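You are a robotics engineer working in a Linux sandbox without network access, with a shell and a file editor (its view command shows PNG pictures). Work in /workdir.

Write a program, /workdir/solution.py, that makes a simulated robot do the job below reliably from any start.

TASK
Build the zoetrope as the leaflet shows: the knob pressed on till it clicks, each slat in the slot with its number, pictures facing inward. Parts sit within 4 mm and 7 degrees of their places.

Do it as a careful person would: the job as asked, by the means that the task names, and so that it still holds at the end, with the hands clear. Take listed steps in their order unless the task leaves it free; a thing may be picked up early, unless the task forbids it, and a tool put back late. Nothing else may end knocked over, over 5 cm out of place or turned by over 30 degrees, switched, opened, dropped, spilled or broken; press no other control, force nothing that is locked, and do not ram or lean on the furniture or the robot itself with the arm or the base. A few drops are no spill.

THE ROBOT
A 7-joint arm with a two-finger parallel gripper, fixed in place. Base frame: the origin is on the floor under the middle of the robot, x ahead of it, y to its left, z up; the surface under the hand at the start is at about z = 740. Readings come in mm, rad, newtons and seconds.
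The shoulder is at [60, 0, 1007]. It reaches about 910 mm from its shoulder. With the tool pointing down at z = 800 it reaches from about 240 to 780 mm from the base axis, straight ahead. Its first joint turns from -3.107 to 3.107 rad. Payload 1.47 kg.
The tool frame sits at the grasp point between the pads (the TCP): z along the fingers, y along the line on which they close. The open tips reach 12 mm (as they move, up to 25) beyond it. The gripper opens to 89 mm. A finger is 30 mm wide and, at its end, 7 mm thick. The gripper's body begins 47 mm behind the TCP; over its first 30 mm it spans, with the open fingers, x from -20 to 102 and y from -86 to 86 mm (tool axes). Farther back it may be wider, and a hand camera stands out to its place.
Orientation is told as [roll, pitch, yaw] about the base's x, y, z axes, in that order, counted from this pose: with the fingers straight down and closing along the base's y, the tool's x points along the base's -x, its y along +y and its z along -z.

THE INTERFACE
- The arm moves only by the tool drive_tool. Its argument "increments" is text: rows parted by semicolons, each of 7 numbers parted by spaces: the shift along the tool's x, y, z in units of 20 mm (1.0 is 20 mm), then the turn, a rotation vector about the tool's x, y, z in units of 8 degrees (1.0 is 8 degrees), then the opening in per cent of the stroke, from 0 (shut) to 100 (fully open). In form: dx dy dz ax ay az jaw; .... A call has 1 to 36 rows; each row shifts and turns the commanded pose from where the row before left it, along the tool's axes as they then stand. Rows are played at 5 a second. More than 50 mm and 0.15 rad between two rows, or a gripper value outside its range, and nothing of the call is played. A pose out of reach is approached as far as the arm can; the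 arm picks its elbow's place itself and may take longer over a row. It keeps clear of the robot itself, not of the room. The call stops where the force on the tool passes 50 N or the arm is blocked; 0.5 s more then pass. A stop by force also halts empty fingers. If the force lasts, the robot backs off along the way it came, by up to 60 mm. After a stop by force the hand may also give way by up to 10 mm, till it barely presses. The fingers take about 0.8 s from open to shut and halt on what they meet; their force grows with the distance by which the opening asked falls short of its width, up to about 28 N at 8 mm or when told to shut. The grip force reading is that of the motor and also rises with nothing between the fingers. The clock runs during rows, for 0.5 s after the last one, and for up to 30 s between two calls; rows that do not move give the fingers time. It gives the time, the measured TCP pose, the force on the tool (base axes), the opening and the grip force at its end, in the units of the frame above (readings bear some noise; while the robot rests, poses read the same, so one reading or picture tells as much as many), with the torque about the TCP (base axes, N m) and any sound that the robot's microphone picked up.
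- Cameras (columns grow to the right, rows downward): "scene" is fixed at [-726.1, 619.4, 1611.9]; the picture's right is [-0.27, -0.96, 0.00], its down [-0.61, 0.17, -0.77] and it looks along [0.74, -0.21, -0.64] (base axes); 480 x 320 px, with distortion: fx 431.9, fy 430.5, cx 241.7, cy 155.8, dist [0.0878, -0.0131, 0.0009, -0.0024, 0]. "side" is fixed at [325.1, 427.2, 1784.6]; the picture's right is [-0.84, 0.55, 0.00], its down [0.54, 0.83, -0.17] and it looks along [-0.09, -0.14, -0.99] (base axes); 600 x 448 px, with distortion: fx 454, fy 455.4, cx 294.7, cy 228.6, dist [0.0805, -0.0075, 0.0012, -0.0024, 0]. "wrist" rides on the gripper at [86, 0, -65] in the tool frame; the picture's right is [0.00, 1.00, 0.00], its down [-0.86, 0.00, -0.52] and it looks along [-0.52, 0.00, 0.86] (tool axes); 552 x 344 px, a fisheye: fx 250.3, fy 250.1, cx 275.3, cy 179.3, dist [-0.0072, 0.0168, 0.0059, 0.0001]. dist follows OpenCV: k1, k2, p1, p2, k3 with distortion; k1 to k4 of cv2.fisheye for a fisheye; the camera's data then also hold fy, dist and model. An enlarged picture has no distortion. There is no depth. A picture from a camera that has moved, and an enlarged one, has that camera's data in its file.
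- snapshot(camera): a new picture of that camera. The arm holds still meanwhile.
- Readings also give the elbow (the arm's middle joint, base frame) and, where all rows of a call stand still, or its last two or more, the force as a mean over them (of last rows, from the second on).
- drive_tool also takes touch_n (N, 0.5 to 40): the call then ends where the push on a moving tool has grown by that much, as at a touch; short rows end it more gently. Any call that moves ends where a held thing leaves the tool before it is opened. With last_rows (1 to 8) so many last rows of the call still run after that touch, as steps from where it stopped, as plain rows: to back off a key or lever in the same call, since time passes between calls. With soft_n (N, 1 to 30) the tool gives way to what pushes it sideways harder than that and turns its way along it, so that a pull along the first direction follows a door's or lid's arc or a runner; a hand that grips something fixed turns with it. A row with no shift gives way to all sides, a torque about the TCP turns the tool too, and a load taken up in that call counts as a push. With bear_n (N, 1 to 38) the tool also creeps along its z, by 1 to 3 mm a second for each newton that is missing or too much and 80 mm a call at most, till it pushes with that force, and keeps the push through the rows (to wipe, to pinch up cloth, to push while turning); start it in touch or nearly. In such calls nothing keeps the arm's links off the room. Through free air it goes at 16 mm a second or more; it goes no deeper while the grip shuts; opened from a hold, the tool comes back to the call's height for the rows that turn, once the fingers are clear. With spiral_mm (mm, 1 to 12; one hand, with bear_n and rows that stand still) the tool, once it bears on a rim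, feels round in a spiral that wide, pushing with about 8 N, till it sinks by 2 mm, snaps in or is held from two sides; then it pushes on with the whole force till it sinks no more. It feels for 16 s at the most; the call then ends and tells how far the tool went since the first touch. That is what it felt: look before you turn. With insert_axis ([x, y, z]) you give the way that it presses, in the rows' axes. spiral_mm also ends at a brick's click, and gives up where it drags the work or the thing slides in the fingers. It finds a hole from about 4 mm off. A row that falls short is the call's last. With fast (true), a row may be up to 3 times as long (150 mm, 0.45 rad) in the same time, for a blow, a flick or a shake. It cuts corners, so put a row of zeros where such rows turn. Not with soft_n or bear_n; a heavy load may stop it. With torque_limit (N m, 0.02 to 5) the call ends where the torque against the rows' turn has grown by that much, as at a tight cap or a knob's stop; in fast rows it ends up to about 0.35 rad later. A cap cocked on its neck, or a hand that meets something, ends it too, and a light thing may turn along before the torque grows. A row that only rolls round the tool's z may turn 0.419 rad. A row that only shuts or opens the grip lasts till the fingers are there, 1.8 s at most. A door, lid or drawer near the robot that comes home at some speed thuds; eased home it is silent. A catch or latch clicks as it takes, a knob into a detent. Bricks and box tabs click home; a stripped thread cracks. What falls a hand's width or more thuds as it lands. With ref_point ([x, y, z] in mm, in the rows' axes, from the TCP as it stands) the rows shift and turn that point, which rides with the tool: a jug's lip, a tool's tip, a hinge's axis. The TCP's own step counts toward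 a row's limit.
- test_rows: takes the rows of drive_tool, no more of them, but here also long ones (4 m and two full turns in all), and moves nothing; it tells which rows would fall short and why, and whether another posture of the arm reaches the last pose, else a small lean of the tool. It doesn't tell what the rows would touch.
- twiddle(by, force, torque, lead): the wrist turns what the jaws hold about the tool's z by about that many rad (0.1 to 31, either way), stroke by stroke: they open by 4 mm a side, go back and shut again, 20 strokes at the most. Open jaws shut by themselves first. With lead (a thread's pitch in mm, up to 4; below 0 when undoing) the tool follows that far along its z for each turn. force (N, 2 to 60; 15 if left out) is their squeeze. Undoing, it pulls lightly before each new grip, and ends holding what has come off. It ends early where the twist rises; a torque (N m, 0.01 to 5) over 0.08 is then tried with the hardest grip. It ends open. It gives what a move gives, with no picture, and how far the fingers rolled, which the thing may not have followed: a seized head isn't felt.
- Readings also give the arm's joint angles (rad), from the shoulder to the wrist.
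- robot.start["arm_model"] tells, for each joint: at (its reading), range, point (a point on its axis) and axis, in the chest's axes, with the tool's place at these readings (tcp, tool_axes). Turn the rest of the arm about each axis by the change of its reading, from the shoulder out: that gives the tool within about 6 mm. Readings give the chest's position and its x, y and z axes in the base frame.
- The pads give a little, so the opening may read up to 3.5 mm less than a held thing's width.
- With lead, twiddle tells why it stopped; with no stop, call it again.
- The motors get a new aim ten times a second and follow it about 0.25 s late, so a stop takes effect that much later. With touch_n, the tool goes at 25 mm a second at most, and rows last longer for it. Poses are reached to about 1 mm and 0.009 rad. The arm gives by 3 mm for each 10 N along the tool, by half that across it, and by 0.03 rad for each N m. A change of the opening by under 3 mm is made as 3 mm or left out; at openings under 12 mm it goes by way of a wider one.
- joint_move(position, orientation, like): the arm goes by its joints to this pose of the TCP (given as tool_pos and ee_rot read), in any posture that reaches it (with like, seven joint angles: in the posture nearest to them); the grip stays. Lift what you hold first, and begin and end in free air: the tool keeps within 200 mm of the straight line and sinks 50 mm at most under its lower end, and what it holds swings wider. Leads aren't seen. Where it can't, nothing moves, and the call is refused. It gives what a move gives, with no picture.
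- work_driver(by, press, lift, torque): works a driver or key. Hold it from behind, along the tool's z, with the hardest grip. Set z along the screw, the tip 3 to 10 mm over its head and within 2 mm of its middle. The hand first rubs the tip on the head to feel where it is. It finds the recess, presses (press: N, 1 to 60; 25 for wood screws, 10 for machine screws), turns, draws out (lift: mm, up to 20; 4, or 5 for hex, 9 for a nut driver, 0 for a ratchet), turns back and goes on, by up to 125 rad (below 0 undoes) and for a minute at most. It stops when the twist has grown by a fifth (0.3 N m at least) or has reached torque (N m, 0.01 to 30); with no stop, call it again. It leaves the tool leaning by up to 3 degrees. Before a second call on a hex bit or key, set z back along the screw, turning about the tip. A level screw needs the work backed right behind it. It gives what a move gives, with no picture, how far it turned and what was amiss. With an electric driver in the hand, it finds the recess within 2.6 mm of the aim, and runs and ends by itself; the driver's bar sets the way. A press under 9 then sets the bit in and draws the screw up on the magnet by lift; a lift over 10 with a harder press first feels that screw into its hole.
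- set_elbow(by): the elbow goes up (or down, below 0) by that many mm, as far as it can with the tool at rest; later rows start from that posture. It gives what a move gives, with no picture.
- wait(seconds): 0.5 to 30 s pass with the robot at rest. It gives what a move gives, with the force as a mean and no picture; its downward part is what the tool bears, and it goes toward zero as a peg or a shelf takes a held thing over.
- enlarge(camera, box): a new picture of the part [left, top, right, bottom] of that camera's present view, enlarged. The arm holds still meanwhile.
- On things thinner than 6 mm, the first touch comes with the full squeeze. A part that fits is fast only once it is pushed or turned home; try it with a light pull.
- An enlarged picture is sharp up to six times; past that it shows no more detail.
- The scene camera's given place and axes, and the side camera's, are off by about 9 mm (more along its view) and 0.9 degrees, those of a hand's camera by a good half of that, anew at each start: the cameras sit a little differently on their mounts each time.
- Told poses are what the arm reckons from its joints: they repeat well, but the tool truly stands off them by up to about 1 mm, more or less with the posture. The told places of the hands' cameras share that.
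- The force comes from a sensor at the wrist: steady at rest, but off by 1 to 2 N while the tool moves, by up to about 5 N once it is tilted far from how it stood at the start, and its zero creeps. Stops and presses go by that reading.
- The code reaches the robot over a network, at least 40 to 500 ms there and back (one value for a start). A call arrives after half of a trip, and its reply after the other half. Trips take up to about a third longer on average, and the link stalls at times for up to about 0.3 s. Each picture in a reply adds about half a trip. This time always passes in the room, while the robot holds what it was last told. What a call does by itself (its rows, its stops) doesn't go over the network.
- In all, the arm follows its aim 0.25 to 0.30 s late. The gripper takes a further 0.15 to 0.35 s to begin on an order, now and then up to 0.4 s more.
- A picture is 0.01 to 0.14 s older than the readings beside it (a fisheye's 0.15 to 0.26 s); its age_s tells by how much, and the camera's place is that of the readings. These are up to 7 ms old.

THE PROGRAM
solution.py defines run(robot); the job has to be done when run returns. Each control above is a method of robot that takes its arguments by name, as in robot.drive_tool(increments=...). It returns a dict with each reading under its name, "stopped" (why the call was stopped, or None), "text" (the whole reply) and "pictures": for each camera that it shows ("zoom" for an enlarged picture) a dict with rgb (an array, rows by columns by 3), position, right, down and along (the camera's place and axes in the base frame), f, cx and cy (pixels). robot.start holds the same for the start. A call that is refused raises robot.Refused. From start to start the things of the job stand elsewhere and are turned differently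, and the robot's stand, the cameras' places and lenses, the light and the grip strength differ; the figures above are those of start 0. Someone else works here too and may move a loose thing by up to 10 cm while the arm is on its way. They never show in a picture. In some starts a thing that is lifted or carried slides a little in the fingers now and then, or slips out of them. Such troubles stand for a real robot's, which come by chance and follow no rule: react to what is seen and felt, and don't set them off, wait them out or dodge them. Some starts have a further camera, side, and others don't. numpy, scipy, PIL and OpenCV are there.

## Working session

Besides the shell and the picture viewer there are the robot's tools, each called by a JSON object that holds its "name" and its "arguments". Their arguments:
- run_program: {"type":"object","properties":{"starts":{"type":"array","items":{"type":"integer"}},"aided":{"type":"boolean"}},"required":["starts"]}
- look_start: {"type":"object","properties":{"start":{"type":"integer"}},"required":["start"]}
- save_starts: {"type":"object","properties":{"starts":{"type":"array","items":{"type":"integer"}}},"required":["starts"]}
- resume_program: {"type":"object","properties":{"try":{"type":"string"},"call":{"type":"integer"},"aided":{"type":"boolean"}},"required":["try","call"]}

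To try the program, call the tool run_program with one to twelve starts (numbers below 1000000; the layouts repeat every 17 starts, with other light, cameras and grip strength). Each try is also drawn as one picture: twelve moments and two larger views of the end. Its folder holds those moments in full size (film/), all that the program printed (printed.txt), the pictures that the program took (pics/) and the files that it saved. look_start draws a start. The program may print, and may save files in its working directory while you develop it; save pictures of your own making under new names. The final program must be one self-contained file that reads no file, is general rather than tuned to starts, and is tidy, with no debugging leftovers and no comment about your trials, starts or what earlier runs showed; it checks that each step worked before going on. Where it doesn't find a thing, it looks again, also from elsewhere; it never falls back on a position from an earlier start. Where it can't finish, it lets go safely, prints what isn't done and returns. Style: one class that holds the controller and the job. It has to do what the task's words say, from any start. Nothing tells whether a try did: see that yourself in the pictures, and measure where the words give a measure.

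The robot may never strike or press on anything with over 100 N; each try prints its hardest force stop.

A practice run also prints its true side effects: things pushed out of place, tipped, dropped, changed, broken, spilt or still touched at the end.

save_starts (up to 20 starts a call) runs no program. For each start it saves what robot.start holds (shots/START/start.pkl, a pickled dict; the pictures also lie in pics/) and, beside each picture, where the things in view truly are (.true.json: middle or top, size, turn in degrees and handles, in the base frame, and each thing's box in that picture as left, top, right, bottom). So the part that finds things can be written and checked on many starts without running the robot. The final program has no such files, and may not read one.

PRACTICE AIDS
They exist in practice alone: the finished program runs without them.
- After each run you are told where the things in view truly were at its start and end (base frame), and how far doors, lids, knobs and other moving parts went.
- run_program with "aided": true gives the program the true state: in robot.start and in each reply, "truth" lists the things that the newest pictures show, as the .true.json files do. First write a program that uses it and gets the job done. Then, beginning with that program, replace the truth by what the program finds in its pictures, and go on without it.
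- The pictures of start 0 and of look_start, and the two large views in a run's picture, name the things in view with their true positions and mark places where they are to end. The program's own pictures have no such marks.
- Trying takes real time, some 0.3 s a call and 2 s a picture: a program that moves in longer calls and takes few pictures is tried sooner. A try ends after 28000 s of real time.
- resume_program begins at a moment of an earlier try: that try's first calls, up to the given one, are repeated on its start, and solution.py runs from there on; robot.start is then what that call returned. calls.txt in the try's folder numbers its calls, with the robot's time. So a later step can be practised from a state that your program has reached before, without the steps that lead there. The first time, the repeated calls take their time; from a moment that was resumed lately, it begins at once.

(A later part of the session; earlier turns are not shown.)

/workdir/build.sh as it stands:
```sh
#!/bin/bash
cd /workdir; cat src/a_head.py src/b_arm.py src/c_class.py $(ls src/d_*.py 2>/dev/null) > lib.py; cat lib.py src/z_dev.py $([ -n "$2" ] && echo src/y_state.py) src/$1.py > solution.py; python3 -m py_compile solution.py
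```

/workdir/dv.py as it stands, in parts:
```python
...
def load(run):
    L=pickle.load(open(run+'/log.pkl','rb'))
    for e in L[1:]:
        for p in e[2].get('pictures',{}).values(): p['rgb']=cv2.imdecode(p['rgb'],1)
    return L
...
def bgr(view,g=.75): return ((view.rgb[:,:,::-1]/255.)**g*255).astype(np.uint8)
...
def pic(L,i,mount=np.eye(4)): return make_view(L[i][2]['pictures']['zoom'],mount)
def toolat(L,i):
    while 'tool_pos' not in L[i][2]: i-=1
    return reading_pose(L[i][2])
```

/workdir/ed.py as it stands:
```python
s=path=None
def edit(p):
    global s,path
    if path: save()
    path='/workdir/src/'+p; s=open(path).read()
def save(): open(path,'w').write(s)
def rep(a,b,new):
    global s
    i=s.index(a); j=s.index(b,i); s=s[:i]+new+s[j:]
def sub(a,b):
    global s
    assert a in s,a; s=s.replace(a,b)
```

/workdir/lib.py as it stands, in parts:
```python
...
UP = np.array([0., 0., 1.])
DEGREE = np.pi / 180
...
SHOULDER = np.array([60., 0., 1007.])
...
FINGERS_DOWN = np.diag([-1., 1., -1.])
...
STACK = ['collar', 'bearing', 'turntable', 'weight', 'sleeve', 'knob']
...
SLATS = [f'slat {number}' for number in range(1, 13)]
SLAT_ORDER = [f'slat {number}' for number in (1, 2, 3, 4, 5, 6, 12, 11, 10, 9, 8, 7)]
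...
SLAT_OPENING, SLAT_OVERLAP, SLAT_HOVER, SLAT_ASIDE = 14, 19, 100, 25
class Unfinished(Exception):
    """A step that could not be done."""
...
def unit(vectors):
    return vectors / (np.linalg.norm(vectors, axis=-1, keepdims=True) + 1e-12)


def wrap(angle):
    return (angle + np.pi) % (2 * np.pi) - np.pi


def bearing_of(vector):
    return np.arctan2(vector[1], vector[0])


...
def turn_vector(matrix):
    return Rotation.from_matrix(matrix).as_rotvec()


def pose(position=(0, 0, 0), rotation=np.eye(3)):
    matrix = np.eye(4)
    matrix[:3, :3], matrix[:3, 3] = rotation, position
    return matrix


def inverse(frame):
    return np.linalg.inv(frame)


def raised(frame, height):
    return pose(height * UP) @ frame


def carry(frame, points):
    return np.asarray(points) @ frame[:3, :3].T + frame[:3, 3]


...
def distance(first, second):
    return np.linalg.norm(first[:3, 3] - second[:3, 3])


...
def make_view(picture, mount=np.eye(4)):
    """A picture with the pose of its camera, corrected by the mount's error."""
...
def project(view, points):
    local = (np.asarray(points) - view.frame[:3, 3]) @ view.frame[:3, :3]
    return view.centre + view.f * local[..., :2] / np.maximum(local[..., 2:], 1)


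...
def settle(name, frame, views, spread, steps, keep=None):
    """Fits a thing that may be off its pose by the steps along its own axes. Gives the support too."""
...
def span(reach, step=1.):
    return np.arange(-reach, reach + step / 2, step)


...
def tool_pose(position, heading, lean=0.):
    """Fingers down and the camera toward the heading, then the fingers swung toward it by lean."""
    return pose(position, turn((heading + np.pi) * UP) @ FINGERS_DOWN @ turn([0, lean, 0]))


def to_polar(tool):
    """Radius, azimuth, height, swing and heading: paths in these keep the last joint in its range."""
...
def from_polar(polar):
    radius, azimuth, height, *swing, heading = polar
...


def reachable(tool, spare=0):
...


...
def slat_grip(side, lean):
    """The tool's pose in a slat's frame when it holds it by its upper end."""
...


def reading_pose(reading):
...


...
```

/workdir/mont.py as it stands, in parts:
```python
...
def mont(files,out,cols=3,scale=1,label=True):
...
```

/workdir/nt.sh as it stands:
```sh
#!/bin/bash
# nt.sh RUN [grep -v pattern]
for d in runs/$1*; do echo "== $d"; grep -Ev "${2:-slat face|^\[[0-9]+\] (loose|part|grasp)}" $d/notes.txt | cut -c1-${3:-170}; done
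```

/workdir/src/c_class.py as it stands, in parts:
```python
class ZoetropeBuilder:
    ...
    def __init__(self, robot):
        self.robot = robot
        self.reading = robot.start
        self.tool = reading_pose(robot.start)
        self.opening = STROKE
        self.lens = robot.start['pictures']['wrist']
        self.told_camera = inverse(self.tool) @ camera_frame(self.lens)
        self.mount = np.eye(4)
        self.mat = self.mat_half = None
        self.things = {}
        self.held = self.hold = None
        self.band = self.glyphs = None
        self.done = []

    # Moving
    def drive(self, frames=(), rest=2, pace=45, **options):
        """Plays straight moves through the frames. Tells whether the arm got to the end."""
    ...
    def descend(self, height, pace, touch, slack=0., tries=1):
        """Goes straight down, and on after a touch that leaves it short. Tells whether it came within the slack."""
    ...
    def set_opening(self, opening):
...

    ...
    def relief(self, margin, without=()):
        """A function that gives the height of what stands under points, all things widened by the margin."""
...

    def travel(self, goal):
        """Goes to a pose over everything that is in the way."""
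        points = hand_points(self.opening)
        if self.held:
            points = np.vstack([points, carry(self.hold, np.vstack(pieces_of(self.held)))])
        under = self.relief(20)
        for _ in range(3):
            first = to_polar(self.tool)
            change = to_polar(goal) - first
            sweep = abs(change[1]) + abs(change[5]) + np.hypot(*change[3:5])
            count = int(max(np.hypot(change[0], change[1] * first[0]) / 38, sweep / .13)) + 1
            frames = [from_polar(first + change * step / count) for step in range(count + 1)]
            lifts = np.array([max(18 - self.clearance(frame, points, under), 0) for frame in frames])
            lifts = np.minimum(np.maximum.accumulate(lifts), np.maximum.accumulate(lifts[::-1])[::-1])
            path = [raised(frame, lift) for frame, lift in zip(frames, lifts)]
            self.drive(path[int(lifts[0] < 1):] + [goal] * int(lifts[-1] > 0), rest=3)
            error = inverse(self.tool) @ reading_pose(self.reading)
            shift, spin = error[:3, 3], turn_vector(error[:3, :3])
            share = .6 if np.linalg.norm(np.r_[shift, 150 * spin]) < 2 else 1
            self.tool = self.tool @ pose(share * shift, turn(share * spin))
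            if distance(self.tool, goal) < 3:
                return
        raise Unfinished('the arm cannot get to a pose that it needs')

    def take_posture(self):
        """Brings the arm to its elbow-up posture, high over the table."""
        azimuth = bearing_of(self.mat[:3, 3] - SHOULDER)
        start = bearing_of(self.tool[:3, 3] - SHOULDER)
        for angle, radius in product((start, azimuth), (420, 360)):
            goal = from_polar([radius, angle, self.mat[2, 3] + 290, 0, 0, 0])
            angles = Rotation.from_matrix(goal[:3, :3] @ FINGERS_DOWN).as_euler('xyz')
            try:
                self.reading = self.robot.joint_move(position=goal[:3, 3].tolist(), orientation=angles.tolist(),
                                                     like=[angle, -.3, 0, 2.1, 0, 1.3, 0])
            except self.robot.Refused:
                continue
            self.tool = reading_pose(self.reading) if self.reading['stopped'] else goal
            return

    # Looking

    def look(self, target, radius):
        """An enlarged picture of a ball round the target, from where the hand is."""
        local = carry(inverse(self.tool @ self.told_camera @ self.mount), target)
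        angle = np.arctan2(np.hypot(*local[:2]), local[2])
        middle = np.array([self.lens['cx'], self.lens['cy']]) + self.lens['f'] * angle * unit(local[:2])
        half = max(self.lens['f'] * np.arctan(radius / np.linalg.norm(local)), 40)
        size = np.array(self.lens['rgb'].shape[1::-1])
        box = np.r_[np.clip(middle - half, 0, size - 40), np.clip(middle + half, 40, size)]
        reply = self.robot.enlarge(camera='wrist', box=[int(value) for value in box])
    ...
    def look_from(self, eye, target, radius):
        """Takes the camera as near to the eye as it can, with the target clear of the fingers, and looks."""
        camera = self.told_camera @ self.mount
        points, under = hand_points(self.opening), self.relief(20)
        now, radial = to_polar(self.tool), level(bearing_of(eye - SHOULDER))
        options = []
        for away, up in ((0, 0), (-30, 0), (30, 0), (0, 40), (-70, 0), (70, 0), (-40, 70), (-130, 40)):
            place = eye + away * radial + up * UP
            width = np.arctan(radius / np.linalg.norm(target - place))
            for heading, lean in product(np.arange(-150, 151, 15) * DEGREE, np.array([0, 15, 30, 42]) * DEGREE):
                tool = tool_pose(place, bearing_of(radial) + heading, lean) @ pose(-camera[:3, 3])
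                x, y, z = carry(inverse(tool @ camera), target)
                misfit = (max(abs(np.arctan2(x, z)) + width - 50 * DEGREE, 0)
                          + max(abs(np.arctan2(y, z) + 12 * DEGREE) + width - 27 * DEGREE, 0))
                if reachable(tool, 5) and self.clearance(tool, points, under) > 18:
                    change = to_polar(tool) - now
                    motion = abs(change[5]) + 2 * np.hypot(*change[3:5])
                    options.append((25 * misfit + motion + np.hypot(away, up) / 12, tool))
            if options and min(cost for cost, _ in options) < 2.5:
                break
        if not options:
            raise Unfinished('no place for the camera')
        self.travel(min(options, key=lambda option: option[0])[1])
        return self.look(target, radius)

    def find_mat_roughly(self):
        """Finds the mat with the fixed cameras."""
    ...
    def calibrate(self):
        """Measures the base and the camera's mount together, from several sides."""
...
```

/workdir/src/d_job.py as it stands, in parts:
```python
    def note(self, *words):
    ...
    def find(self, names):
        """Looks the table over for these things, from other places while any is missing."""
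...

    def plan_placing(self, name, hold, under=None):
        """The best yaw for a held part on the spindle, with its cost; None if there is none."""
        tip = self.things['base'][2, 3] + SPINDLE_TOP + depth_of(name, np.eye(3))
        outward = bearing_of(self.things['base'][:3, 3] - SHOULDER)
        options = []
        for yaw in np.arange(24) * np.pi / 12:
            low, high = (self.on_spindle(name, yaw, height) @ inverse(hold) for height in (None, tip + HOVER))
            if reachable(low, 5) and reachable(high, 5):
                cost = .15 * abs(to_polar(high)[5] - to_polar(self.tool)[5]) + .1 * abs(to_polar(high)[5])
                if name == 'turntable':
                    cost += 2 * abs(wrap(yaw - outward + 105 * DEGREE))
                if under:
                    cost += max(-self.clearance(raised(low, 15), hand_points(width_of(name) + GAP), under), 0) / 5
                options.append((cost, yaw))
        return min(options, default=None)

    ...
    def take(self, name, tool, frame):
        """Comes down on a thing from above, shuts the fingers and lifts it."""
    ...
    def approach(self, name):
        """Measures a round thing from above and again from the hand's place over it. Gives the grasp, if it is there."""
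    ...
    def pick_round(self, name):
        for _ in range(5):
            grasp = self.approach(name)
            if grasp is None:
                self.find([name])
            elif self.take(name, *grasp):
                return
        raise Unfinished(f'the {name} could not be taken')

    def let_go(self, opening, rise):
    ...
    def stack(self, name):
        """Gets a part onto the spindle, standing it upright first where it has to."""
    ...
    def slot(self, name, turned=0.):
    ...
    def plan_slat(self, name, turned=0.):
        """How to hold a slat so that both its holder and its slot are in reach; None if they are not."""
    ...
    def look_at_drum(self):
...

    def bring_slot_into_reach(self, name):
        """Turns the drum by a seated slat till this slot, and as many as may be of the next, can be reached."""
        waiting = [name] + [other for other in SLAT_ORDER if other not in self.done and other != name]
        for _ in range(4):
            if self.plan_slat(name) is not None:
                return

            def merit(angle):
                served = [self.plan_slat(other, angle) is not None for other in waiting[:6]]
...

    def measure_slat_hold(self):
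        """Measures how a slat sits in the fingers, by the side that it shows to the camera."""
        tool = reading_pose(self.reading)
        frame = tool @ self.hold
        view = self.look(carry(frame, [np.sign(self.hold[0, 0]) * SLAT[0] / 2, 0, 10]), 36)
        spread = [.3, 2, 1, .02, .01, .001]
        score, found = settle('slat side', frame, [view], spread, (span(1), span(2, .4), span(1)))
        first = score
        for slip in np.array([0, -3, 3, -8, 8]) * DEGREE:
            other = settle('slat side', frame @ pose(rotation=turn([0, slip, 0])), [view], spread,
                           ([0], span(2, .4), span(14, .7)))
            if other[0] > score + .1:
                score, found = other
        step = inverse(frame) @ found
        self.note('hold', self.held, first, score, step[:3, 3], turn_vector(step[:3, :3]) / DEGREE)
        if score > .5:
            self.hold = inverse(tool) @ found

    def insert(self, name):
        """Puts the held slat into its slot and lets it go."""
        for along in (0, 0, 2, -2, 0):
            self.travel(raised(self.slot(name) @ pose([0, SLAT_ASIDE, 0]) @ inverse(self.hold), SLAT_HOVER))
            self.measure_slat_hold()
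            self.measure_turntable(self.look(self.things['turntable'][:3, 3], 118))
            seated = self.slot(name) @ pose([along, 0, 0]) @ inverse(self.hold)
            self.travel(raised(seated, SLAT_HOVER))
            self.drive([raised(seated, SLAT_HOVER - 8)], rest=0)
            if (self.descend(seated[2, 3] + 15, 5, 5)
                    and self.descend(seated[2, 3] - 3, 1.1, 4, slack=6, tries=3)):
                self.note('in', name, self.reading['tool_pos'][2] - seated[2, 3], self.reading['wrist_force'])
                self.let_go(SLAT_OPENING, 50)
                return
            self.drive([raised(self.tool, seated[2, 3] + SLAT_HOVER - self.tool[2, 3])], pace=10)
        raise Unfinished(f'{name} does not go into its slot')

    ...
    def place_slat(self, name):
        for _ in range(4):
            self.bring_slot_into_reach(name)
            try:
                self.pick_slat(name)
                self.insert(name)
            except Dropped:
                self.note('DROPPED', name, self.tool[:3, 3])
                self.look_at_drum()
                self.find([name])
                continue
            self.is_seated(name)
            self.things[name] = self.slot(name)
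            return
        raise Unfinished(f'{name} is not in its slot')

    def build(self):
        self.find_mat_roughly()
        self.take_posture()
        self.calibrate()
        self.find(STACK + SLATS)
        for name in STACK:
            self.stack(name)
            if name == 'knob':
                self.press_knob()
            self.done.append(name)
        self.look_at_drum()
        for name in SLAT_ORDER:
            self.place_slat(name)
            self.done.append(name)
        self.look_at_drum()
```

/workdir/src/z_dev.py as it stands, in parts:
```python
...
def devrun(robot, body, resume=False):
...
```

View /workdir/v/m.png

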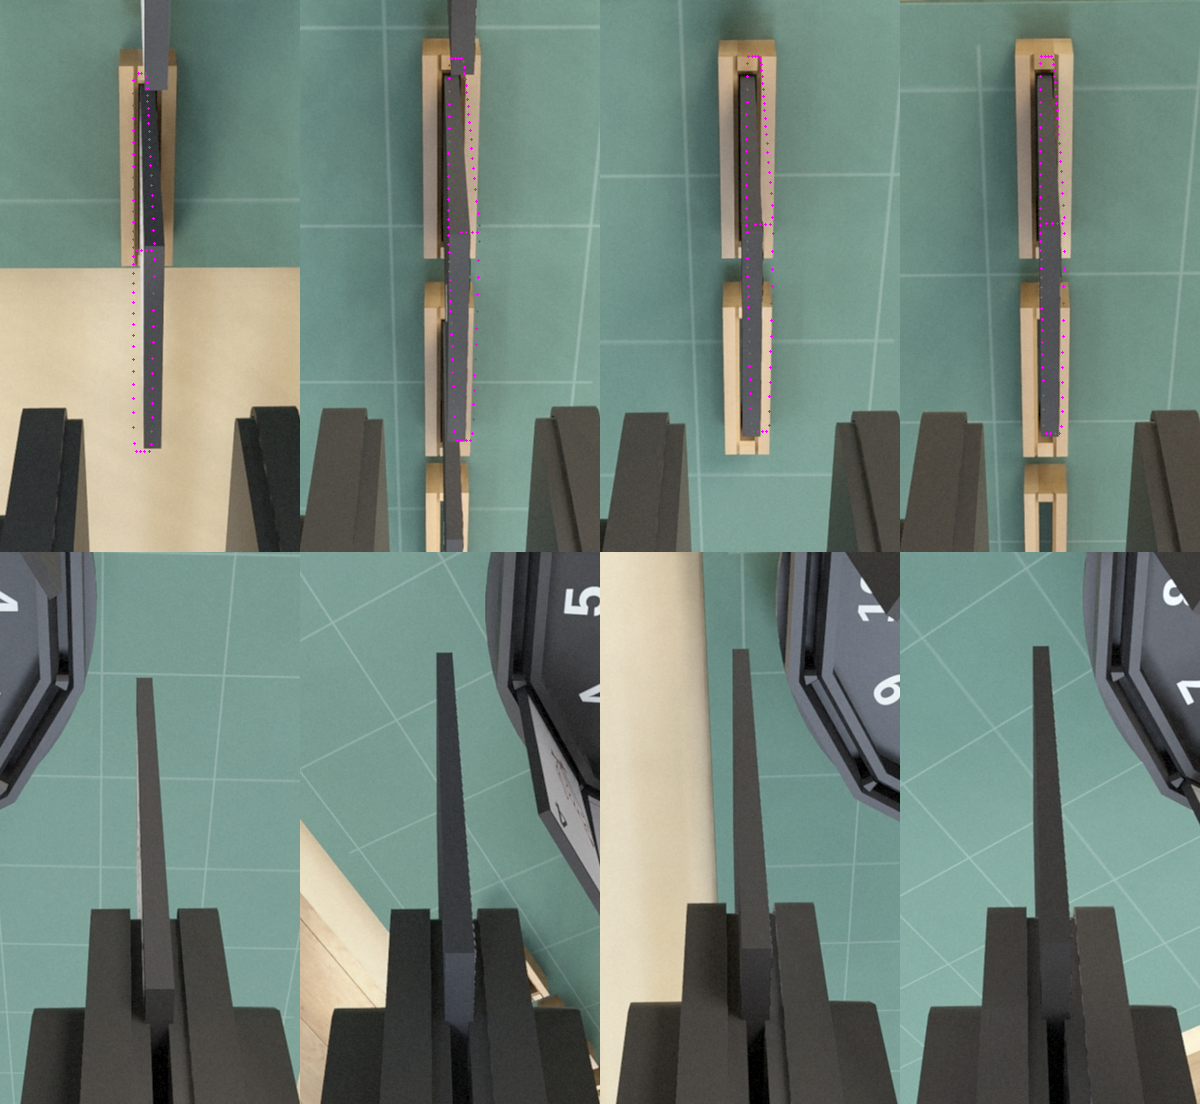

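```bash
cd /workdir
python3 - <<'E'
from ed import *
edit('c_class.py')
sub('''        self.band = self.glyphs = None
''','''        self.band = self.glyphs = None
        self.holders = []
''')
sub('''    def travel(self, goal):
        """Goes to a pose over everything that is in the way."""
''','''    def travel(self, goal, near=3):
        """Goes to a pose over everything that is in the way."""
''')
sub('''        under = self.relief(20)
        for _ in range(3):
            first''','''        under = self.relief(20)
        for attempt in range(4):
            if attempt == 2:
                self.take_posture()
            first''')
sub("if distance(self.tool, goal) < 3:","if distance(self.tool, goal) < near:")
rep("    def take_posture(","    # Looking",'''    def take_posture(self):
        """Brings the arm to its elbow-up posture, high over the table."""
        height = self.mat[2, 3] + 290
        if self.tool[2, 3] < height - 60:
            self.drive([raised(self.tool, height - 40 - self.tool[2, 3])])
        for azimuth, radius in product((self.tool, self.mat), (420, 360)):
            azimuth = bearing_of(azimuth[:3, 3] - SHOULDER)
            goal = from_polar([radius, azimuth, height, 0, 0, 0])
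            angles = Rotation.from_matrix(goal[:3, :3] @ FINGERS_DOWN).as_euler('xyz')
            try:
                self.reading = self.robot.joint_move(position=goal[:3, 3].tolist(), orientation=angles.tolist(),
                                                     like=[azimuth, -.3, 0, 2.1, 0, 1.3, 0])
            except self.robot.Refused:
                continue
            self.tool = reading_pose(self.reading) if self.reading['stopped'] else goal
            self.note('posture', np.array(self.reading['joint angles']))
            return

    def mind_posture(self):
        """The shoulder's joints drift against each other; this brings them back before one meets its end."""
        angles = self.reading['joint angles']
        if max(abs(angles[0] - bearing_of(self.tool[:3, 3] - SHOULDER)), abs(angles[2])) > .9:
            self.take_posture()

''')
sub("self.travel(min(options, key=lambda option: option[0])[1])","self.travel(min(options, key=lambda option: option[0])[1], near=60)")
edit('d_job.py')
sub('''        for _ in range(5):
            grasp = self.approach(name)''','''        for _ in range(5):
            self.mind_posture()
            grasp = self.approach(name)''')
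sub('''        outward = bearing_of(self.things['base'][:3, 3] - SHOULDER)
        options = []
        for yaw in''','''        options = []
        for yaw in''')
sub("cost += 2 * abs(wrap(yaw - outward + 105 * DEGREE))","cost += 2 * abs(wrap(yaw - self.front() - 30 * DEGREE))")
sub('''    def plan_placing(''','''    def front(self):
        """The direction of the drum's side that lies toward both the slats' holders and the robot."""
        field = np.mean([holder[:3, 3] for holder in self.holders], 0)
        toward_field, toward_robot = unit(([field, SHOULDER] - self.things['base'][:3, 3])[:, :2])
        return bearing_of(toward_field + .6 * toward_robot)

    def plan_placing(''')
sub('''        self.find(STACK + SLATS)
''','''        self.find(STACK + SLATS)
        self.holders = [self.things[name] for name in SLATS]
''')
rep("    def bring_slot_into_reach(","    def measure_slat_hold(",'''    def off_front(self, name, turned=0.):
        return abs(wrap(bearing_of(self.slot(name, turned)[:3, 1]) - self.front()))

    def bring_slot_round(self, name):
        """Turns the drum by a seated slat till this slot, with the next ones, lies at its front."""
        waiting = [name] + [other for other in SLAT_ORDER if other not in self.done and other != name][:2]

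        def merit(angle):
            offsets = [self.off_front(other, angle) for other in waiting]
            count = ([offset < 40 * DEGREE for offset in offsets] + [False]).index(False)
            return count - max(offsets[:count], default=0)

        for _ in range(4):
            if self.off_front(name) < 50 * DEGREE and self.plan_slat(name) is not None:
                return
            wanted = max(span(180, 5) * DEGREE, key=merit)
            arcs = []
            for handle, side, total in product(SLATS, (0, np.pi), (wanted, wanted - np.sign(wanted) * 2 * np.pi)):
                if handle not in self.done or abs(total) > 220 * DEGREE:
                    continue
                arc, count = [], int(abs(total) / (5 * DEGREE)) + 2
                for angle in np.linspace(0, total, count):
                    tool = self.slot(handle, angle) @ slat_grip(side, 0)
                    if not reachable(raised(tool, 45), 4):
                        break
                    arc.append(tool)
                if len(arc) > 1:
                    swing = abs(to_polar(arc[0])[5] - to_polar(self.tool)[5])
                    arcs.append((count - len(arc) + count / 20 + swing / 5, arc))
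            if not arcs:
                break
            arc = min(arcs, key=lambda option: option[0])[1]
            self.note('turn', wanted / DEGREE, len(arc) * 5)
            self.mind_posture()
            self.opening = 2 * SLAT_OPENING
            self.travel(raised(arc[0], 45))
            if self.descend(arc[0][2, 3], 5, 4):
                self.set_opening(0)
                self.drive(arc[1:], rest=3)
                self.note('turned', self.reading['wrist_force'], self.reading['stopped'])
                self.things['turntable'] = self.tool @ inverse(arc[0]) @ self.things['turntable']
            self.let_go(SLAT_OPENING, 45)
            self.look_at_drum()

    def pick_slat(self, name):
        for _ in range(4):
            self.mind_posture()
            grip = self.plan_slat(name)
            if grip is None:
                break
            self.opening = SLAT_OPENING + 4
            self.travel(raised(self.things[name] @ grip, 50))
            view = self.look(carry(self.things[name], 18 * UP), 48)
            score, frame = settle('slat', self.things[name], [view], [1, 1, .01, .02, .003, .02],
                                  (span(1.5, .75), span(1.5, .5), [0]), self.above_holders)
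            self.note('slat', name, score, (frame[:3, 3] - self.things[name][:3, 3]) @ frame[:3, :3], turn_vector(self.things[name][:3, :3].T @ frame[:3, :3]) / DEGREE)
            if score < .45:
                self.find([name])
                continue
            self.things[name] = frame
            if self.take(name, frame @ grip, frame):
                return
        raise Unfinished(f'{name} could not be taken')

''')
rep("        for slip in np.array([0, -3, 3, -8, 8]) * DEGREE:","        step = inverse(frame) @ found",'''        slid = settle('slat side', frame, [view], spread, (span(5, .7), span(2, .5), span(14, .7)))
        if slid[0] > score + .1:
            score, found = slid
''')
sub("self.descend(seated[2, 3] - 3, 1.1, 4, slack=6, tries=3)","self.descend(seated[2, 3] - 3, 1.1, 4, slack=4.2, tries=3)")
sub("self.bring_slot_into_reach(name)","self.bring_slot_round(name)")
save()
E
cat > src/x_drop.py <<'E'

def body(b):
    b.find_mat_roughly(); b.take_posture(); b.calibrate(); b.find(STACK + SLATS); b.holders = [b.things[n] for n in SLATS]
    L=b.robot
    rng=np.random.default_rng(int(abs(b.tool[0,3])*1000)%100000)
    sc=L.start['pictures']['scene']; cam=make_view(sc)
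    L.tag='hand'
    az=bearing_of(b.mat[:3,3]-SHOULDER); spot=from_polar([430,az+.3,b.mat[2,3]+230,0,0,0])[:3,3]
    look=bearing_of(spot-np.array(sc['position']))
    for h,o in ((look+np.pi/2,52),(look,52),(look,20)):
        b.opening=o; b.travel(tool_pose(spot,h,0))
        c=project(cam,spot+95*UP); L.enlarge(camera='scene',box=[int(c[0]-60),int(c[1]-60),int(c[0]+60),int(c[1]+60)])
    L.tag=''
    for name in STACK[:3]: b.stack(name); b.done.append(name)
    b.look_at_drum()
    for k,name in enumerate(SLAT_ORDER):
        L.tag=name
        if k%3==0:
            b.place_slat(name); b.done.append(name); continue
        b.bring_slot_round(name); b.pick_slat(name)
        goal=raised(b.slot(name) @ pose([0, SLAT_ASIDE, 0]) @ inverse(b.hold), SLAT_HOVER)
        u=rng.uniform(-.35,1.35); top=raised(b.tool,66)
        b.held=None; b.things.pop(name); a=to_polar(top); d=to_polar(goal)-a
        at=lambda u: raised(from_polar(a+d*np.clip(u,0,1)),min(u,0)*180+max(u,0)*0+(np.clip(u*4,0,1)-np.clip(u,0,1))*d[2])
        if u<0: b.drive([at(u)],rest=0)
        else: b.drive([at(v) for v in np.linspace(0,min(u,1),8)],rest=0)
        if u>1.15: b.drive([raised(b.slot(name) @ inverse(b.hold), rng.uniform(30,100))])
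        p=b.tool[:3,3].copy(); b.note('release',name,u,p)
        b.opening=12; b.drive([at(u+.12)] if 0<u<.88 else [],rest=4)
        b.drive([raised(b.tool,60)])
        p[2]=b.mat[2,3]; L.tag='fallen '+name
        b.look_from(p+300*UP-50*b.mat[:3,0],p,150); b.look_from(p+280*UP-110*b.mat[:3,1],p,150)
        b.note('things',{n:f.round(3).tolist() for n,f in b.things.items()})
def run(robot): devrun(robot, body)
E
./build.sh x_drop
```

```text
(no output)
```

{"name": "run_program", "arguments": {"starts": [3,6,7,14], "aided": true}}

```text
start 3: the program ran to its end; ended at 383 s after 176 calls; force stops 0; side effects: zoe slat is still touched; picture: runs/014_start3/film.png
truly, at the start (base frame, mm): thrust collar middle [400.0, 623.0, 754.0], turned 7.0 degrees; ball bearing middle [170.0, 488.0, 753.0], turned 42.0 degrees; hub weight middle [103.0, 526.0, 754.0], turned -16.0 degrees; spacer sleeve middle [240.0, 383.0, 756.0], turned -13.0 degrees; slotted turntable middle [235.0, 662.0, 763.0], turned 148.0 degrees; picture slat one middle [529.0, 304.0, 789.0], turned -45.0 degrees; picture slat two middle [652.0, 337.0, 789.0], turned -45.0 degrees; picture slat three middle [406.0, 272.0, 789.0], turned -45.0 degrees; picture slat four middle [620.0, 214.0, 789.0], turned -45.0 degrees; picture slat five middle [497.0, 181.0, 789.0], turned -45.0 degrees; picture slat six middle [562.0, 427.0, 789.0], turned -45.0 degrees; picture slat seven middle [697.0, 292.0, 789.0], turned -45.0 degrees; picture slat eight middle [542.0, 136.0, 789.0], turned -45.0 degrees; picture slat nine middle [484.0, 350.0, 789.0], turned -45.0 degrees; picture slat ten middle [451.0, 227.0, 789.0], turned -45.0 degrees; picture slat eleven middle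 [607.0, 382.0, 789.0], turned -45.0 degrees
truly, at the end (base frame, mm): thrust collar middle [416.0, 487.0, 788.0], turned 3.0 degrees; ball bearing middle [416.0, 487.0, 797.0], turned 27.0 degrees; hub weight middle [103.0, 526.0, 754.0], turned -16.0 degrees; spacer sleeve middle [240.0, 383.0, 756.0], turned -13.0 degrees; slotted turntable middle [416.0, 487.0, 816.0], turned -153.0 degrees; picture slat one middle [453.0, 412.0, 938.0], turned -152.0 degrees; picture slat two middle [653.0, 337.0, 789.0], turned -45.0 degrees; picture slat three middle [407.0, 272.0, 789.0], turned -45.0 degrees; picture slat four middle [620.0, 214.0, 789.0], turned -45.0 degrees; picture slat five middle [497.0, 182.0, 789.0], turned -45.0 degrees; picture slat six middle [562.0, 428.0, 789.0], turned -45.0 degrees; picture slat seven middle [698.0, 292.0, 789.0], turned -45.0 degrees; picture slat eight middle [542.0, 136.0, 789.0], turned -45.0 degrees; picture slat nine middle [484.0, 350.0, 789.0], turned -45.0 degrees; picture slat ten middle [452.0, 227.0, 789.0], turned -45.0 degrees; picture slat eleven middle [607.0, 383.0, 789.0], turned -45.0 degrees
UNFINISHED slat 1 does not go into its slot real 1062 s

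start 6: the program ran to its end; ended at 665 s after 275 calls; force stops 0; side effects: none; picture: runs/014_start6/film.png
truly, at the start (base frame, mm): thrust collar middle [348.0, 554.0, 754.0], turned 157.0 degrees; ball bearing middle [250.0, 489.0, 753.0], turned 29.0 degrees; hub weight middle [124.0, 562.0, 754.0], turned -45.0 degrees; spacer sleeve middle [302.0, 598.0, 756.0], turned 4.0 degrees; slotted turntable middle [204.0, 670.0, 763.0], turned 45.0 degrees; picture slat one middle [530.0, 305.0, 789.0], turned -45.0 degrees; picture slat two middle [653.0, 337.0, 789.0], turned -45.0 degrees; picture slat three middle [407.0, 272.0, 789.0], turned -45.0 degrees; picture slat four middle [620.0, 214.0, 789.0], turned -45.0 degrees; picture slat five middle [497.0, 182.0, 789.0], turned -45.0 degrees; picture slat six middle [562.0, 428.0, 789.0], turned -45.0 degrees; picture slat seven middle [698.0, 292.0, 789.0], turned -45.0 degrees; picture slat eight middle [542.0, 136.0, 789.0], turned -45.0 degrees; picture slat nine middle [484.0, 350.0, 789.0], turned -45.0 degrees; picture slat ten middle [452.0, 227.0, 789.0], turned -45.0 degrees; picture slat eleven middle [607.0, 382.0, 789.0], turned -45.0 degrees
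truly, at the end (base frame, mm): thrust collar middle [417.0, 488.0, 788.0], turned 139.0 degrees; ball bearing middle [418.0, 488.0, 797.0], turned 4.0 degrees; hub weight middle [124.0, 562.0, 754.0], turned -45.0 degrees; spacer sleeve middle [302.0, 598.0, 756.0], turned 4.0 degrees; slotted turntable middle [417.0, 488.0, 816.0], turned -174.0 degrees; picture slat one middle [427.0, 401.0, 847.0], turned -174.0 degrees; picture slat two middle [470.0, 392.0, 786.0], turned -140.0 degrees; picture slat three middle [393.0, 362.0, 750.0], turned 156.0 degrees; picture slat four middle [332.0, 480.0, 847.0], turned 96.0 degrees; picture slat five middle [526.0, 241.0, 756.0], turned -84.0 degrees; picture slat six middle [506.0, 428.0, 787.0], turned 54.0 degrees; picture slat seven middle [698.0, 292.0, 789.0], turned -45.0 degrees; picture slat eight middle [542.0, 136.0, 789.0], turned -45.0 degrees; picture slat nine middle [484.0, 350.0, 789.0], turned -45.0 degrees; picture slat ten middle [452.0, 227.0, 789.0], turned -45.0 degrees; picture slat eleven middle [607.0, 383.0, 789.0], turned -45.0 degrees
UNFINISHED not found: ['slat 12'] real 1558 s

start 7: the program ran to its end; ended at 676 s after 324 calls; force stops 0; side effects: none; picture: runs/014_start7/film.png
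truly, at the start (base frame, mm): thrust collar middle [296.0, 443.0, 754.0], turned -100.0 degrees; ball bearing middle [233.0, 377.0, 753.0], turned -144.0 degrees; hub weight middle [94.0, 397.0, 754.0], turned 91.0 degrees; spacer sleeve middle [308.0, 493.0, 756.0], turned 152.0 degrees; slotted turntable middle [204.0, 588.0, 763.0], turned -135.0 degrees; picture slat one middle [494.0, 198.0, 789.0], turned -45.0 degrees; picture slat two middle [617.0, 231.0, 789.0], turned -45.0 degrees; picture slat three middle [371.0, 166.0, 789.0], turned -45.0 degrees; picture slat four middle [584.0, 108.0, 789.0], turned -45.0 degrees; picture slat five middle [461.0, 75.0, 789.0], turned -45.0 degrees; picture slat six middle [526.0, 321.0, 789.0], turned -45.0 degrees; picture slat seven middle [662.0, 186.0, 789.0], turned -45.0 degrees; picture slat eight middle [507.0, 30.0, 789.0], turned -45.0 degrees; picture slat nine middle [449.0, 243.0, 789.0], turned -45.0 degrees; picture slat ten middle [416.0, 120.0, 789.0], turned -45.0 degrees; picture slat eleven middle [572.0, 276.0, 789.0], turned -45.0 degrees
truly, at the end (base frame, mm): thrust collar middle [382.0, 381.0, 788.0], turned -115.0 degrees; ball bearing middle [382.0, 381.0, 797.0], turned -160.0 degrees; hub weight middle [94.0, 397.0, 754.0], turned 91.0 degrees; spacer sleeve middle [308.0, 493.0, 756.0], turned 152.0 degrees; slotted turntable middle [382.0, 382.0, 816.0], turned 126.0 degrees; picture slat one middle [311.0, 331.0, 847.0], turned 126.0 degrees; picture slat two middle [641.0, 280.0, 750.0], turned -34.0 degrees; picture slat three middle [319.0, 255.0, 750.0], turned 60.0 degrees; picture slat four middle [331.0, 454.0, 847.0], turned 36.0 degrees; picture slat five middle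 [425.0, 157.0, 758.0], turned -87.0 degrees; picture slat six middle [342.0, 289.0, 788.0], turned 156.0 degrees; picture slat seven middle [663.0, 186.0, 789.0], turned -45.0 degrees; picture slat eight middle [507.0, 30.0, 789.0], turned -45.0 degrees; picture slat nine middle [449.0, 244.0, 789.0], turned -45.0 degrees; picture slat ten middle [413.0, 118.0, 789.0], turned -45.0 degrees; picture slat eleven middle [574.0, 278.0, 789.0], turned -45.0 degrees
UNFINISHED not found: ['slat 10'] real 1736 s

start 14: the program ran to its end; ended at 465 s after 219 calls; force stops 0; side effects: none; picture: runs/014_start14/film.png
truly, at the start (base frame, mm): thrust collar middle [132.0, 463.0, 754.0], turned 121.0 degrees; ball bearing middle [214.0, 581.0, 753.0], turned -3.0 degrees; hub weight middle [-16.0, 607.0, 754.0], turned 113.0 degrees; spacer sleeve middle [63.0, 477.0, 756.0], turned -132.0 degrees; slotted turntable middle [141.0, 700.0, 763.0], turned -45.0 degrees; picture slat one middle [424.0, 340.0, 789.0], turned -45.0 degrees; picture slat two middle [547.0, 373.0, 789.0], turned -45.0 degrees; picture slat three middle [300.0, 308.0, 789.0], turned -45.0 degrees; picture slat four middle [514.0, 250.0, 789.0], turned -45.0 degrees; picture slat five middle [391.0, 217.0, 789.0], turned -45.0 degrees; picture slat six middle [456.0, 463.0, 789.0], turned -45.0 degrees; picture slat seven middle [592.0, 327.0, 789.0], turned -45.0 degrees; picture slat eight middle [436.0, 172.0, 789.0], turned -45.0 degrees; picture slat nine middle [378.0, 385.0, 789.0], turned -45.0 degrees; picture slat ten middle [346.0, 262.0, 789.0], turned -45.0 degrees; picture slat eleven middle [501.0, 418.0, 789.0], turned -45.0 degrees
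truly, at the end (base frame, mm): thrust collar middle [311.0, 523.0, 788.0], turned 121.0 degrees; ball bearing middle [312.0, 523.0, 797.0], turned 1.0 degrees; hub weight middle [-16.0, 607.0, 754.0], turned 113.0 degrees; spacer sleeve middle [63.0, 477.0, 756.0], turned -132.0 degrees; slotted turntable middle [311.0, 524.0, 816.0], turned -51.0 degrees; picture slat one middle [377.0, 578.0, 847.0], turned -51.0 degrees; picture slat two middle [351.0, 427.0, 788.0], turned -156.0 degrees; picture slat three middle [282.0, 412.0, 789.0], turned 173.0 degrees; picture slat four middle [363.0, 460.0, 847.0], turned -141.0 degrees; picture slat five middle [382.0, 307.0, 750.0], turned -81.0 degrees; picture slat six middle [455.0, 462.0, 789.0], turned -44.0 degrees; picture slat seven middle [592.0, 327.0, 789.0], turned -45.0 degrees; picture slat eight middle [436.0, 172.0, 789.0], turned -45.0 degrees; picture slat nine middle [378.0, 385.0, 789.0], turned -45.0 degrees; picture slat ten middle [342.0, 259.0, 789.0], turned -45.0 degrees; picture slat eleven middle [501.0, 418.0, 789.0], turned -45.0 degrees
CRASH Traceback (most recent call last):
  File "solution.py", line 1569, in devrun
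    try: body(b); res = 'FINISHED'
         ~~~~^^^
  File "solution.py", line 1597, in body
    b.bring_slot_round(name); b.pick_slat(name)
                              ~~~~~~~~~~~^^^^^^
  File "solution.py", line 1462, in pick_slat
    if self.take(name, frame @ grip, frame):
       ~~~~~~~~~^^^^^^^^^^^^^^^^^^^^^^^^^^^
  File "solution.py", line 1131, in take
    self.drive([raised(self.tool, 32)], pace=12, rest=1)
    ~~~~~~~~~~^^^^^^^^^^^^^^^^^^^^^^^^^^^^^^^^^^^^^^^^^^
  File "solution.py", line 723, in drive
    raise Dropped
<run_path>.Dropped
 real 1285 s
```

```bash
cd /workdir && ./nt.sh 014_start3 'slat face|loose|part|grasp|STOP|things' 130| tail -32; for s in 6 7 14; do ./nt.sh 014_start$s 'slat face|loose|part|grasp|STOP|things|shut|spindle|down|seated [cbt]|hold [cbt]|table' 130| tail -32; done
```

```text
[114] spiral -62.16 stopped in row 3: it sank and bears again, or is held from two sides; the commanded pose is now the measured o
[115] down turntable 0.00 0.49 [-0.6, -0.3, 1.8]
[118] seated turntable 0.74 [-0.11 -0.08 -0.46] 0.15
[120] table 0.95 [0.06 0.66 0.  ] 0.01
[122] slat slat 1 0.80 [0.35 0.3  0.  ] [-0.19 -0.05  0.  ]
[125] shut slat 1 2.90 24.50 [-0.7, -0.1, -0.2]
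[128] hold slat 1 0.82 0.82 [ 1.15 -1.4   1.49] [-0.06 -0.98  0.  ]
[129] table 0.92 [-0.18 -0.5   0.  ] -0.00
[133] touch 7.88
[134] touch 7.88
[135] touch 7.88
[138] hold slat 1 0.70 0.70 [-1.    0.26 -0.74] [ 0.06  0.49 -0.  ]
[139] table 0.92 [-0.14  0.59  0.  ] 0.24
[143] touch 7.43
[144] touch 7.33
[145] touch 7.33
[148] hold slat 1 0.73 0.73 [-0.87  0.14  1.5 ] [-0.   -0.39  0.  ]
[149] table 0.92 [-0.15 -0.01  0.  ] -0.19
[153] touch 9.04
[154] touch 9.14
[155] touch 9.14
[158] hold slat 1 0.69 0.69 [-0.89  0.03  1.31] [ 0.06 -0.35  0.  ]
[159] table 0.92 [-0.99 -1.93  0.  ] -1.28
[163] touch 10.17
[164] touch 10.17
[165] touch 10.17
[168] hold slat 1 0.76 0.76 [ 0.07 -0.13 -0.51] [-0.15  0.11 -0.  ]
[169] table 0.92 [-0.1   1.14  0.  ] 0.14
[173] touch 9.75
[174] touch 9.75
[175] touch 9.65
UNFINISHED slat 1 does not go into its slot
== runs/014_start6
[1] posture [ 0.48 -0.2  -0.13  2.05 -0.03  1.29  0.03]
[15] cal [416.14 489.1  749.17] [1.53 4.44 6.47] [0.93]
[56] posture [ 1.19 -0.2   0.06  2.04  0.01  1.3  -0.01]
[120] slat slat 1 0.82 [-0.65  0.13 -0.  ] [ 0.32 -0.01  0.33]
[126] hold slat 1 0.89 0.89 [ 1.19 -1.06  1.9 ] [-0.11 -0.93 -0.  ]
[131] touch 2.74
[131] in slat 1 -0.26 [0.0, -0.4, 0.8]
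[134] seated slat 1 0.91 [-0.77 -3.09 -0.26] [ 3.86 -0.33  1.05]
[136] slat slat 2 0.83 [-0.27 -0.53  0.  ] [ 0.04 -0.05  0.04]
[141] release slat 2 0.73 [500.64 379.24 993.23]
[142] TEXT heard: thud
[149] slat slat 3 0.86 [-0.5  -0.21  0.  ] [ 0.3  -0.04  0.  ]
[154] release slat 3 0.74 [395.64 354.46 991.9 ]
[155] TEXT heard: thud
[160] turn 25.00 35
[164] turned [0.2, -0.5, -0.1] None
[170] slat slat 4 0.70 [-0.58 -0.05  0.  ] [ 0.18  0.02 -0.67]
[176] hold slat 4 0.88 0.88 [ 1.11 -0.36 -0.65] [-0.08 -0.01  0.  ]
[181] in slat 4 -2.91 [-0.2, -0.7, 2.3]
[184] seated slat 4 0.59 [ 2.25 -2.45  1.22] [ 5.44 -0.89 -0.51]
[184] turn 60.00 70
[188] turned [1.9, -2.6, 0.2] None
[194] slat slat 5 0.77 [-0.64 -0.34  0.  ] [ 0.51 -0.05  0.15]
[199] release slat 5 0.29 [488.68 239.59 992.39]
[200] TEXT heard: thud
[207] slat slat 6 0.86 [-0.81 -0.32 -0.  ] [ 0.36 -0.03  0.13]
[212] release slat 6 0.73 [426.61 402.33 993.23]
[218] turn -125.00 135
[222] turned [0.3, -0.1, 0.0] None
[229] slat slat 12 0.27 [ 0.21  0.37 -0.  ] [0.24 0.01 0.67]
UNFINISHED not found: ['slat 12']
[142] slat slat 3 0.89 [-0.75  0.98  0.  ] [-0.13  0.05 -0.15]
[147] release slat 3 0.50 [356.44 226.67 991.44]
[148] TEXT heard: thud
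[153] turn 35.00 45
[157] turned [-1.5, -0.2, -0.4] None
[163] slat slat 4 0.78 [-0.74  0.82  0.  ] [-0.3   0.07 -0.29]
[169] hold slat 4 0.86 0.86 [-1.12 -0.46  1.51] [-0.05  0.74  0.  ]
[174] touch 2.92
[174] in slat 4 -0.08 [-0.5, -0.2, 0.4]
[177] seated slat 4 0.80 [-0.24  2.03  0.33] [-4.07  0.14  0.25]
[177] turn 60.00 70
[181] turned [-0.7, -0.2, -0.6] None
[187] slat slat 5 0.84 [ 0.05  0.84 -0.  ] [ 0.01 -0.06 -0.02]
[192] release slat 5 0.24 [455.93 124.18 989.4 ]
[193] TEXT heard: thud
[200] slat slat 6 0.82 [0.07 0.91 0.01] [-0.3  -0.06 -0.07]
[205] release slat 6 1.10 [336.95 282.18 992.75]
[206] TEXT heard: thud
[211] turn -120.00 130
[215] turned [-1.6, -0.7, -0.4] None
[222] slat slat 12 0.75 [ 0.48  1.23 -0.01] [ 0.57 -0.07 -1.07]
[228] hold slat 12 0.89 0.89 [-1.14  0.64 -0.08] [-0.03 -0.2   0.  ]
[233] in slat 12 -2.29 [-1.9, -0.7, 1.7]
[236] seated slat 12 0.80 [ 0.03 -1.13 -0.46] [ 0.94 -0.63  0.45]
[236] turn -60.00 70
[240] turned [-1.5, -1.6, 0.1] None
[246] slat slat 11 0.74 [-1.04  1.13  0.01] [-0.24  0.   -0.01]
[251] release slat 11 -0.20 [572.76 277.37 896.02]
[259] slat slat 10 0.50 [ 2.36  0.78 -0.  ] [0.47 0.07 0.03]
[261] touch 18.82
[264] slat slat 10 0.38 [ 0.85  0.27 -0.  ] [0.49 0.07 0.56]
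UNFINISHED not found: ['slat 10']
[162] turned [-0.6, 0.0, 0.2] None
[168] slat slat 4 0.59 [0.06 0.08 0.  ] [ 0.06  0.03 -0.58]
[174] hold slat 4 0.71 0.71 [ 0.26 -0.56 -0.7 ] [ 0.07 -0.86 -0.  ]
[179] touch 10.79
[180] touch 10.79
[181] touch 10.79
[184] hold slat 4 0.73 0.73 [ 0.04 -0.61 -0.1 ] [-0.05  0.4  -0.  ]
[189] in slat 4 -2.32 [-0.9, -0.5, 3.1]
[192] seated slat 4 0.67 [ 1.02 -2.12  0.73] [ 4.    0.06 -0.09]
[192] turn 60.00 70
[196] turned [-0.9, 0.0, 0.6] None
[202] slat slat 5 0.74 [ 0.3  0.5 -0. ] [ 0.36 -0.07 -0.11]
[207] release slat 5 0.27 [385.27 272.18 992.07]
[208] TEXT heard: thud
[215] slat slat 6 0.70 [ 0.32 -0.5   0.  ] [ 0.32 -0.06  1.24]
CRASH Traceback (most recent call last):
  File "solution.py", line 1569, in devrun
    try: body(b); res = 'FINISHED'
         ~~~~^^^
  File "solution.py", line 1597, in body
    b.bring_slot_round(name); b.pick_slat(name)
                              ~~~~~~~~~~~^^^^^^
  File "solution.py", line 1462, in pick_slat
    if self.take(name, frame @ grip, frame):
       ~~~~~~~~~^^^^^^^^^^^^^^^^^^^^^^^^^^^
  File "solution.py", line 1131, in take
    self.drive([raised(self.tool, 32)], pace=12, rest=1)
    ~~~~~~~~~~^^^^^^^^^^^^^^^^^^^^^^^^^^^^^^^^^^^^^^^^^^
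  File "solution.py", line 723, in drive
    raise Dropped
<run_path>.Dropped
```

```bash
cd /workdir && python3 - <<'E'
from dv import *
ims=[]
for s in (6,7,14):
    L=load(f'runs/014_start{s}')
    idx=[i for i,e in enumerate(L) if e[3].startswith('fallen') and e[0]=='enlarge']
    for i in idx[::2]: ims.append(cv2.resize(bgr(pic(L,i)),(330,330),interpolation=cv2.INTER_AREA))
mont(ims,'v/m.png',5)
L=load('runs/014_start7')
idx=[i for i,e in enumerate(L) if e[3]=='hand' and e[0]=='enlarge']
ims=[]
for i in idx:
    v=pic(L,i); t=toolat(L,i); im=bgr(v,.6); print(im.shape, v.f)
    ims.append(im)
mont(ims,'v/h.png',3)
L=load('runs/014_start3')
for i in range(131,147):
    e=L[i][2]
    if 'tool_pos' in e:
        t=reading_pose(e); print(i,t[:3,3],np.array(e['ee_rot'])/DEGREE,np.array(e['wrist_force'])@t[:3,:3],np.array(e['ft_torque'])@t[:3,:3],(e['stopped'] or '')[:18])
E
```

```text
(320, 480, 3) 1151.8
(320, 480, 3) 1151.8
(320, 480, 3) 1151.8
131 [459.9 414.  982.8] [   0.29    0.97 -150.8 ] [-0.32 -0.06  0.29] [-0.01  0.04 -0.01] 
132 [459.4 414.4 906.2] [   0.23    0.97 -150.8 ] [-0.35 -0.2   0.19] [-0.04  0.06 -0.01] 
133 [459.7 414.8 895.5] [   0.23    0.97 -150.8 ] [-0.17  0.13 -0.7 ] [ 0.01  0.03 -0.01] stopped in row 14:
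134 [460.1 414.9 895.5] [   0.29    0.97 -150.8 ] [-0.26  0.08 -0.5 ] [-0.04  0.   -0.01] stopped in row 5: 
135 [459.7 414.6 895.5] [   0.23    0.97 -150.8 ] [-0.57  0.02 -0.71] [-0.03  0.07 -0.01] stopped in row 5: 
136 [459.5 414.4 990.2] [   0.23    0.97 -150.8 ] [-0.66 -0.48  0.89] [-0.08  0.1  -0.01] 
137 [471.  391.8 990.6] [  -0.17    1.32 -150.8 ] [-0.64 -0.12  0.79] [-0.03  0.1  -0.  ] 
140 [459.  414.5 991.3] [   0.      0.57 -150.29] [ 0.01 -0.22  0.3 ] [-0.05 -0.01 -0.01] 
141 [459.  414.2 983.1] [   0.      0.57 -150.29] [-0.5   0.06  0.2 ] [-0.    0.07 -0.01] 
142 [459.5 414.5 906.2] [   0.      0.57 -150.29] [-0.36  0.03  0.4 ] [-0.03  0.06 -0.02] 
143 [460.2 415.  895.8] [   0.      0.57 -150.29] [ 0.   0.  -0.1] [-0.05  0.04 -0.01] stopped in row 14:
144 [460.3 415.  895.7] [   0.      0.57 -150.29] [ 0.   0.  -0.1] [-0.03  0.01 -0.  ] stopped in row 4: 
145 [459.9 414.8 895.7] [   0.      0.57 -150.29] [-0.08 -0.05 -0.3 ] [-0.08  0.06 -0.  ] stopped in row 5: 
146 [459.7 414.6 991.7] [   0.      0.57 -150.29] [-0.3  -0.29  0.1 ] [-0.05  0.05 -0.01] 
```

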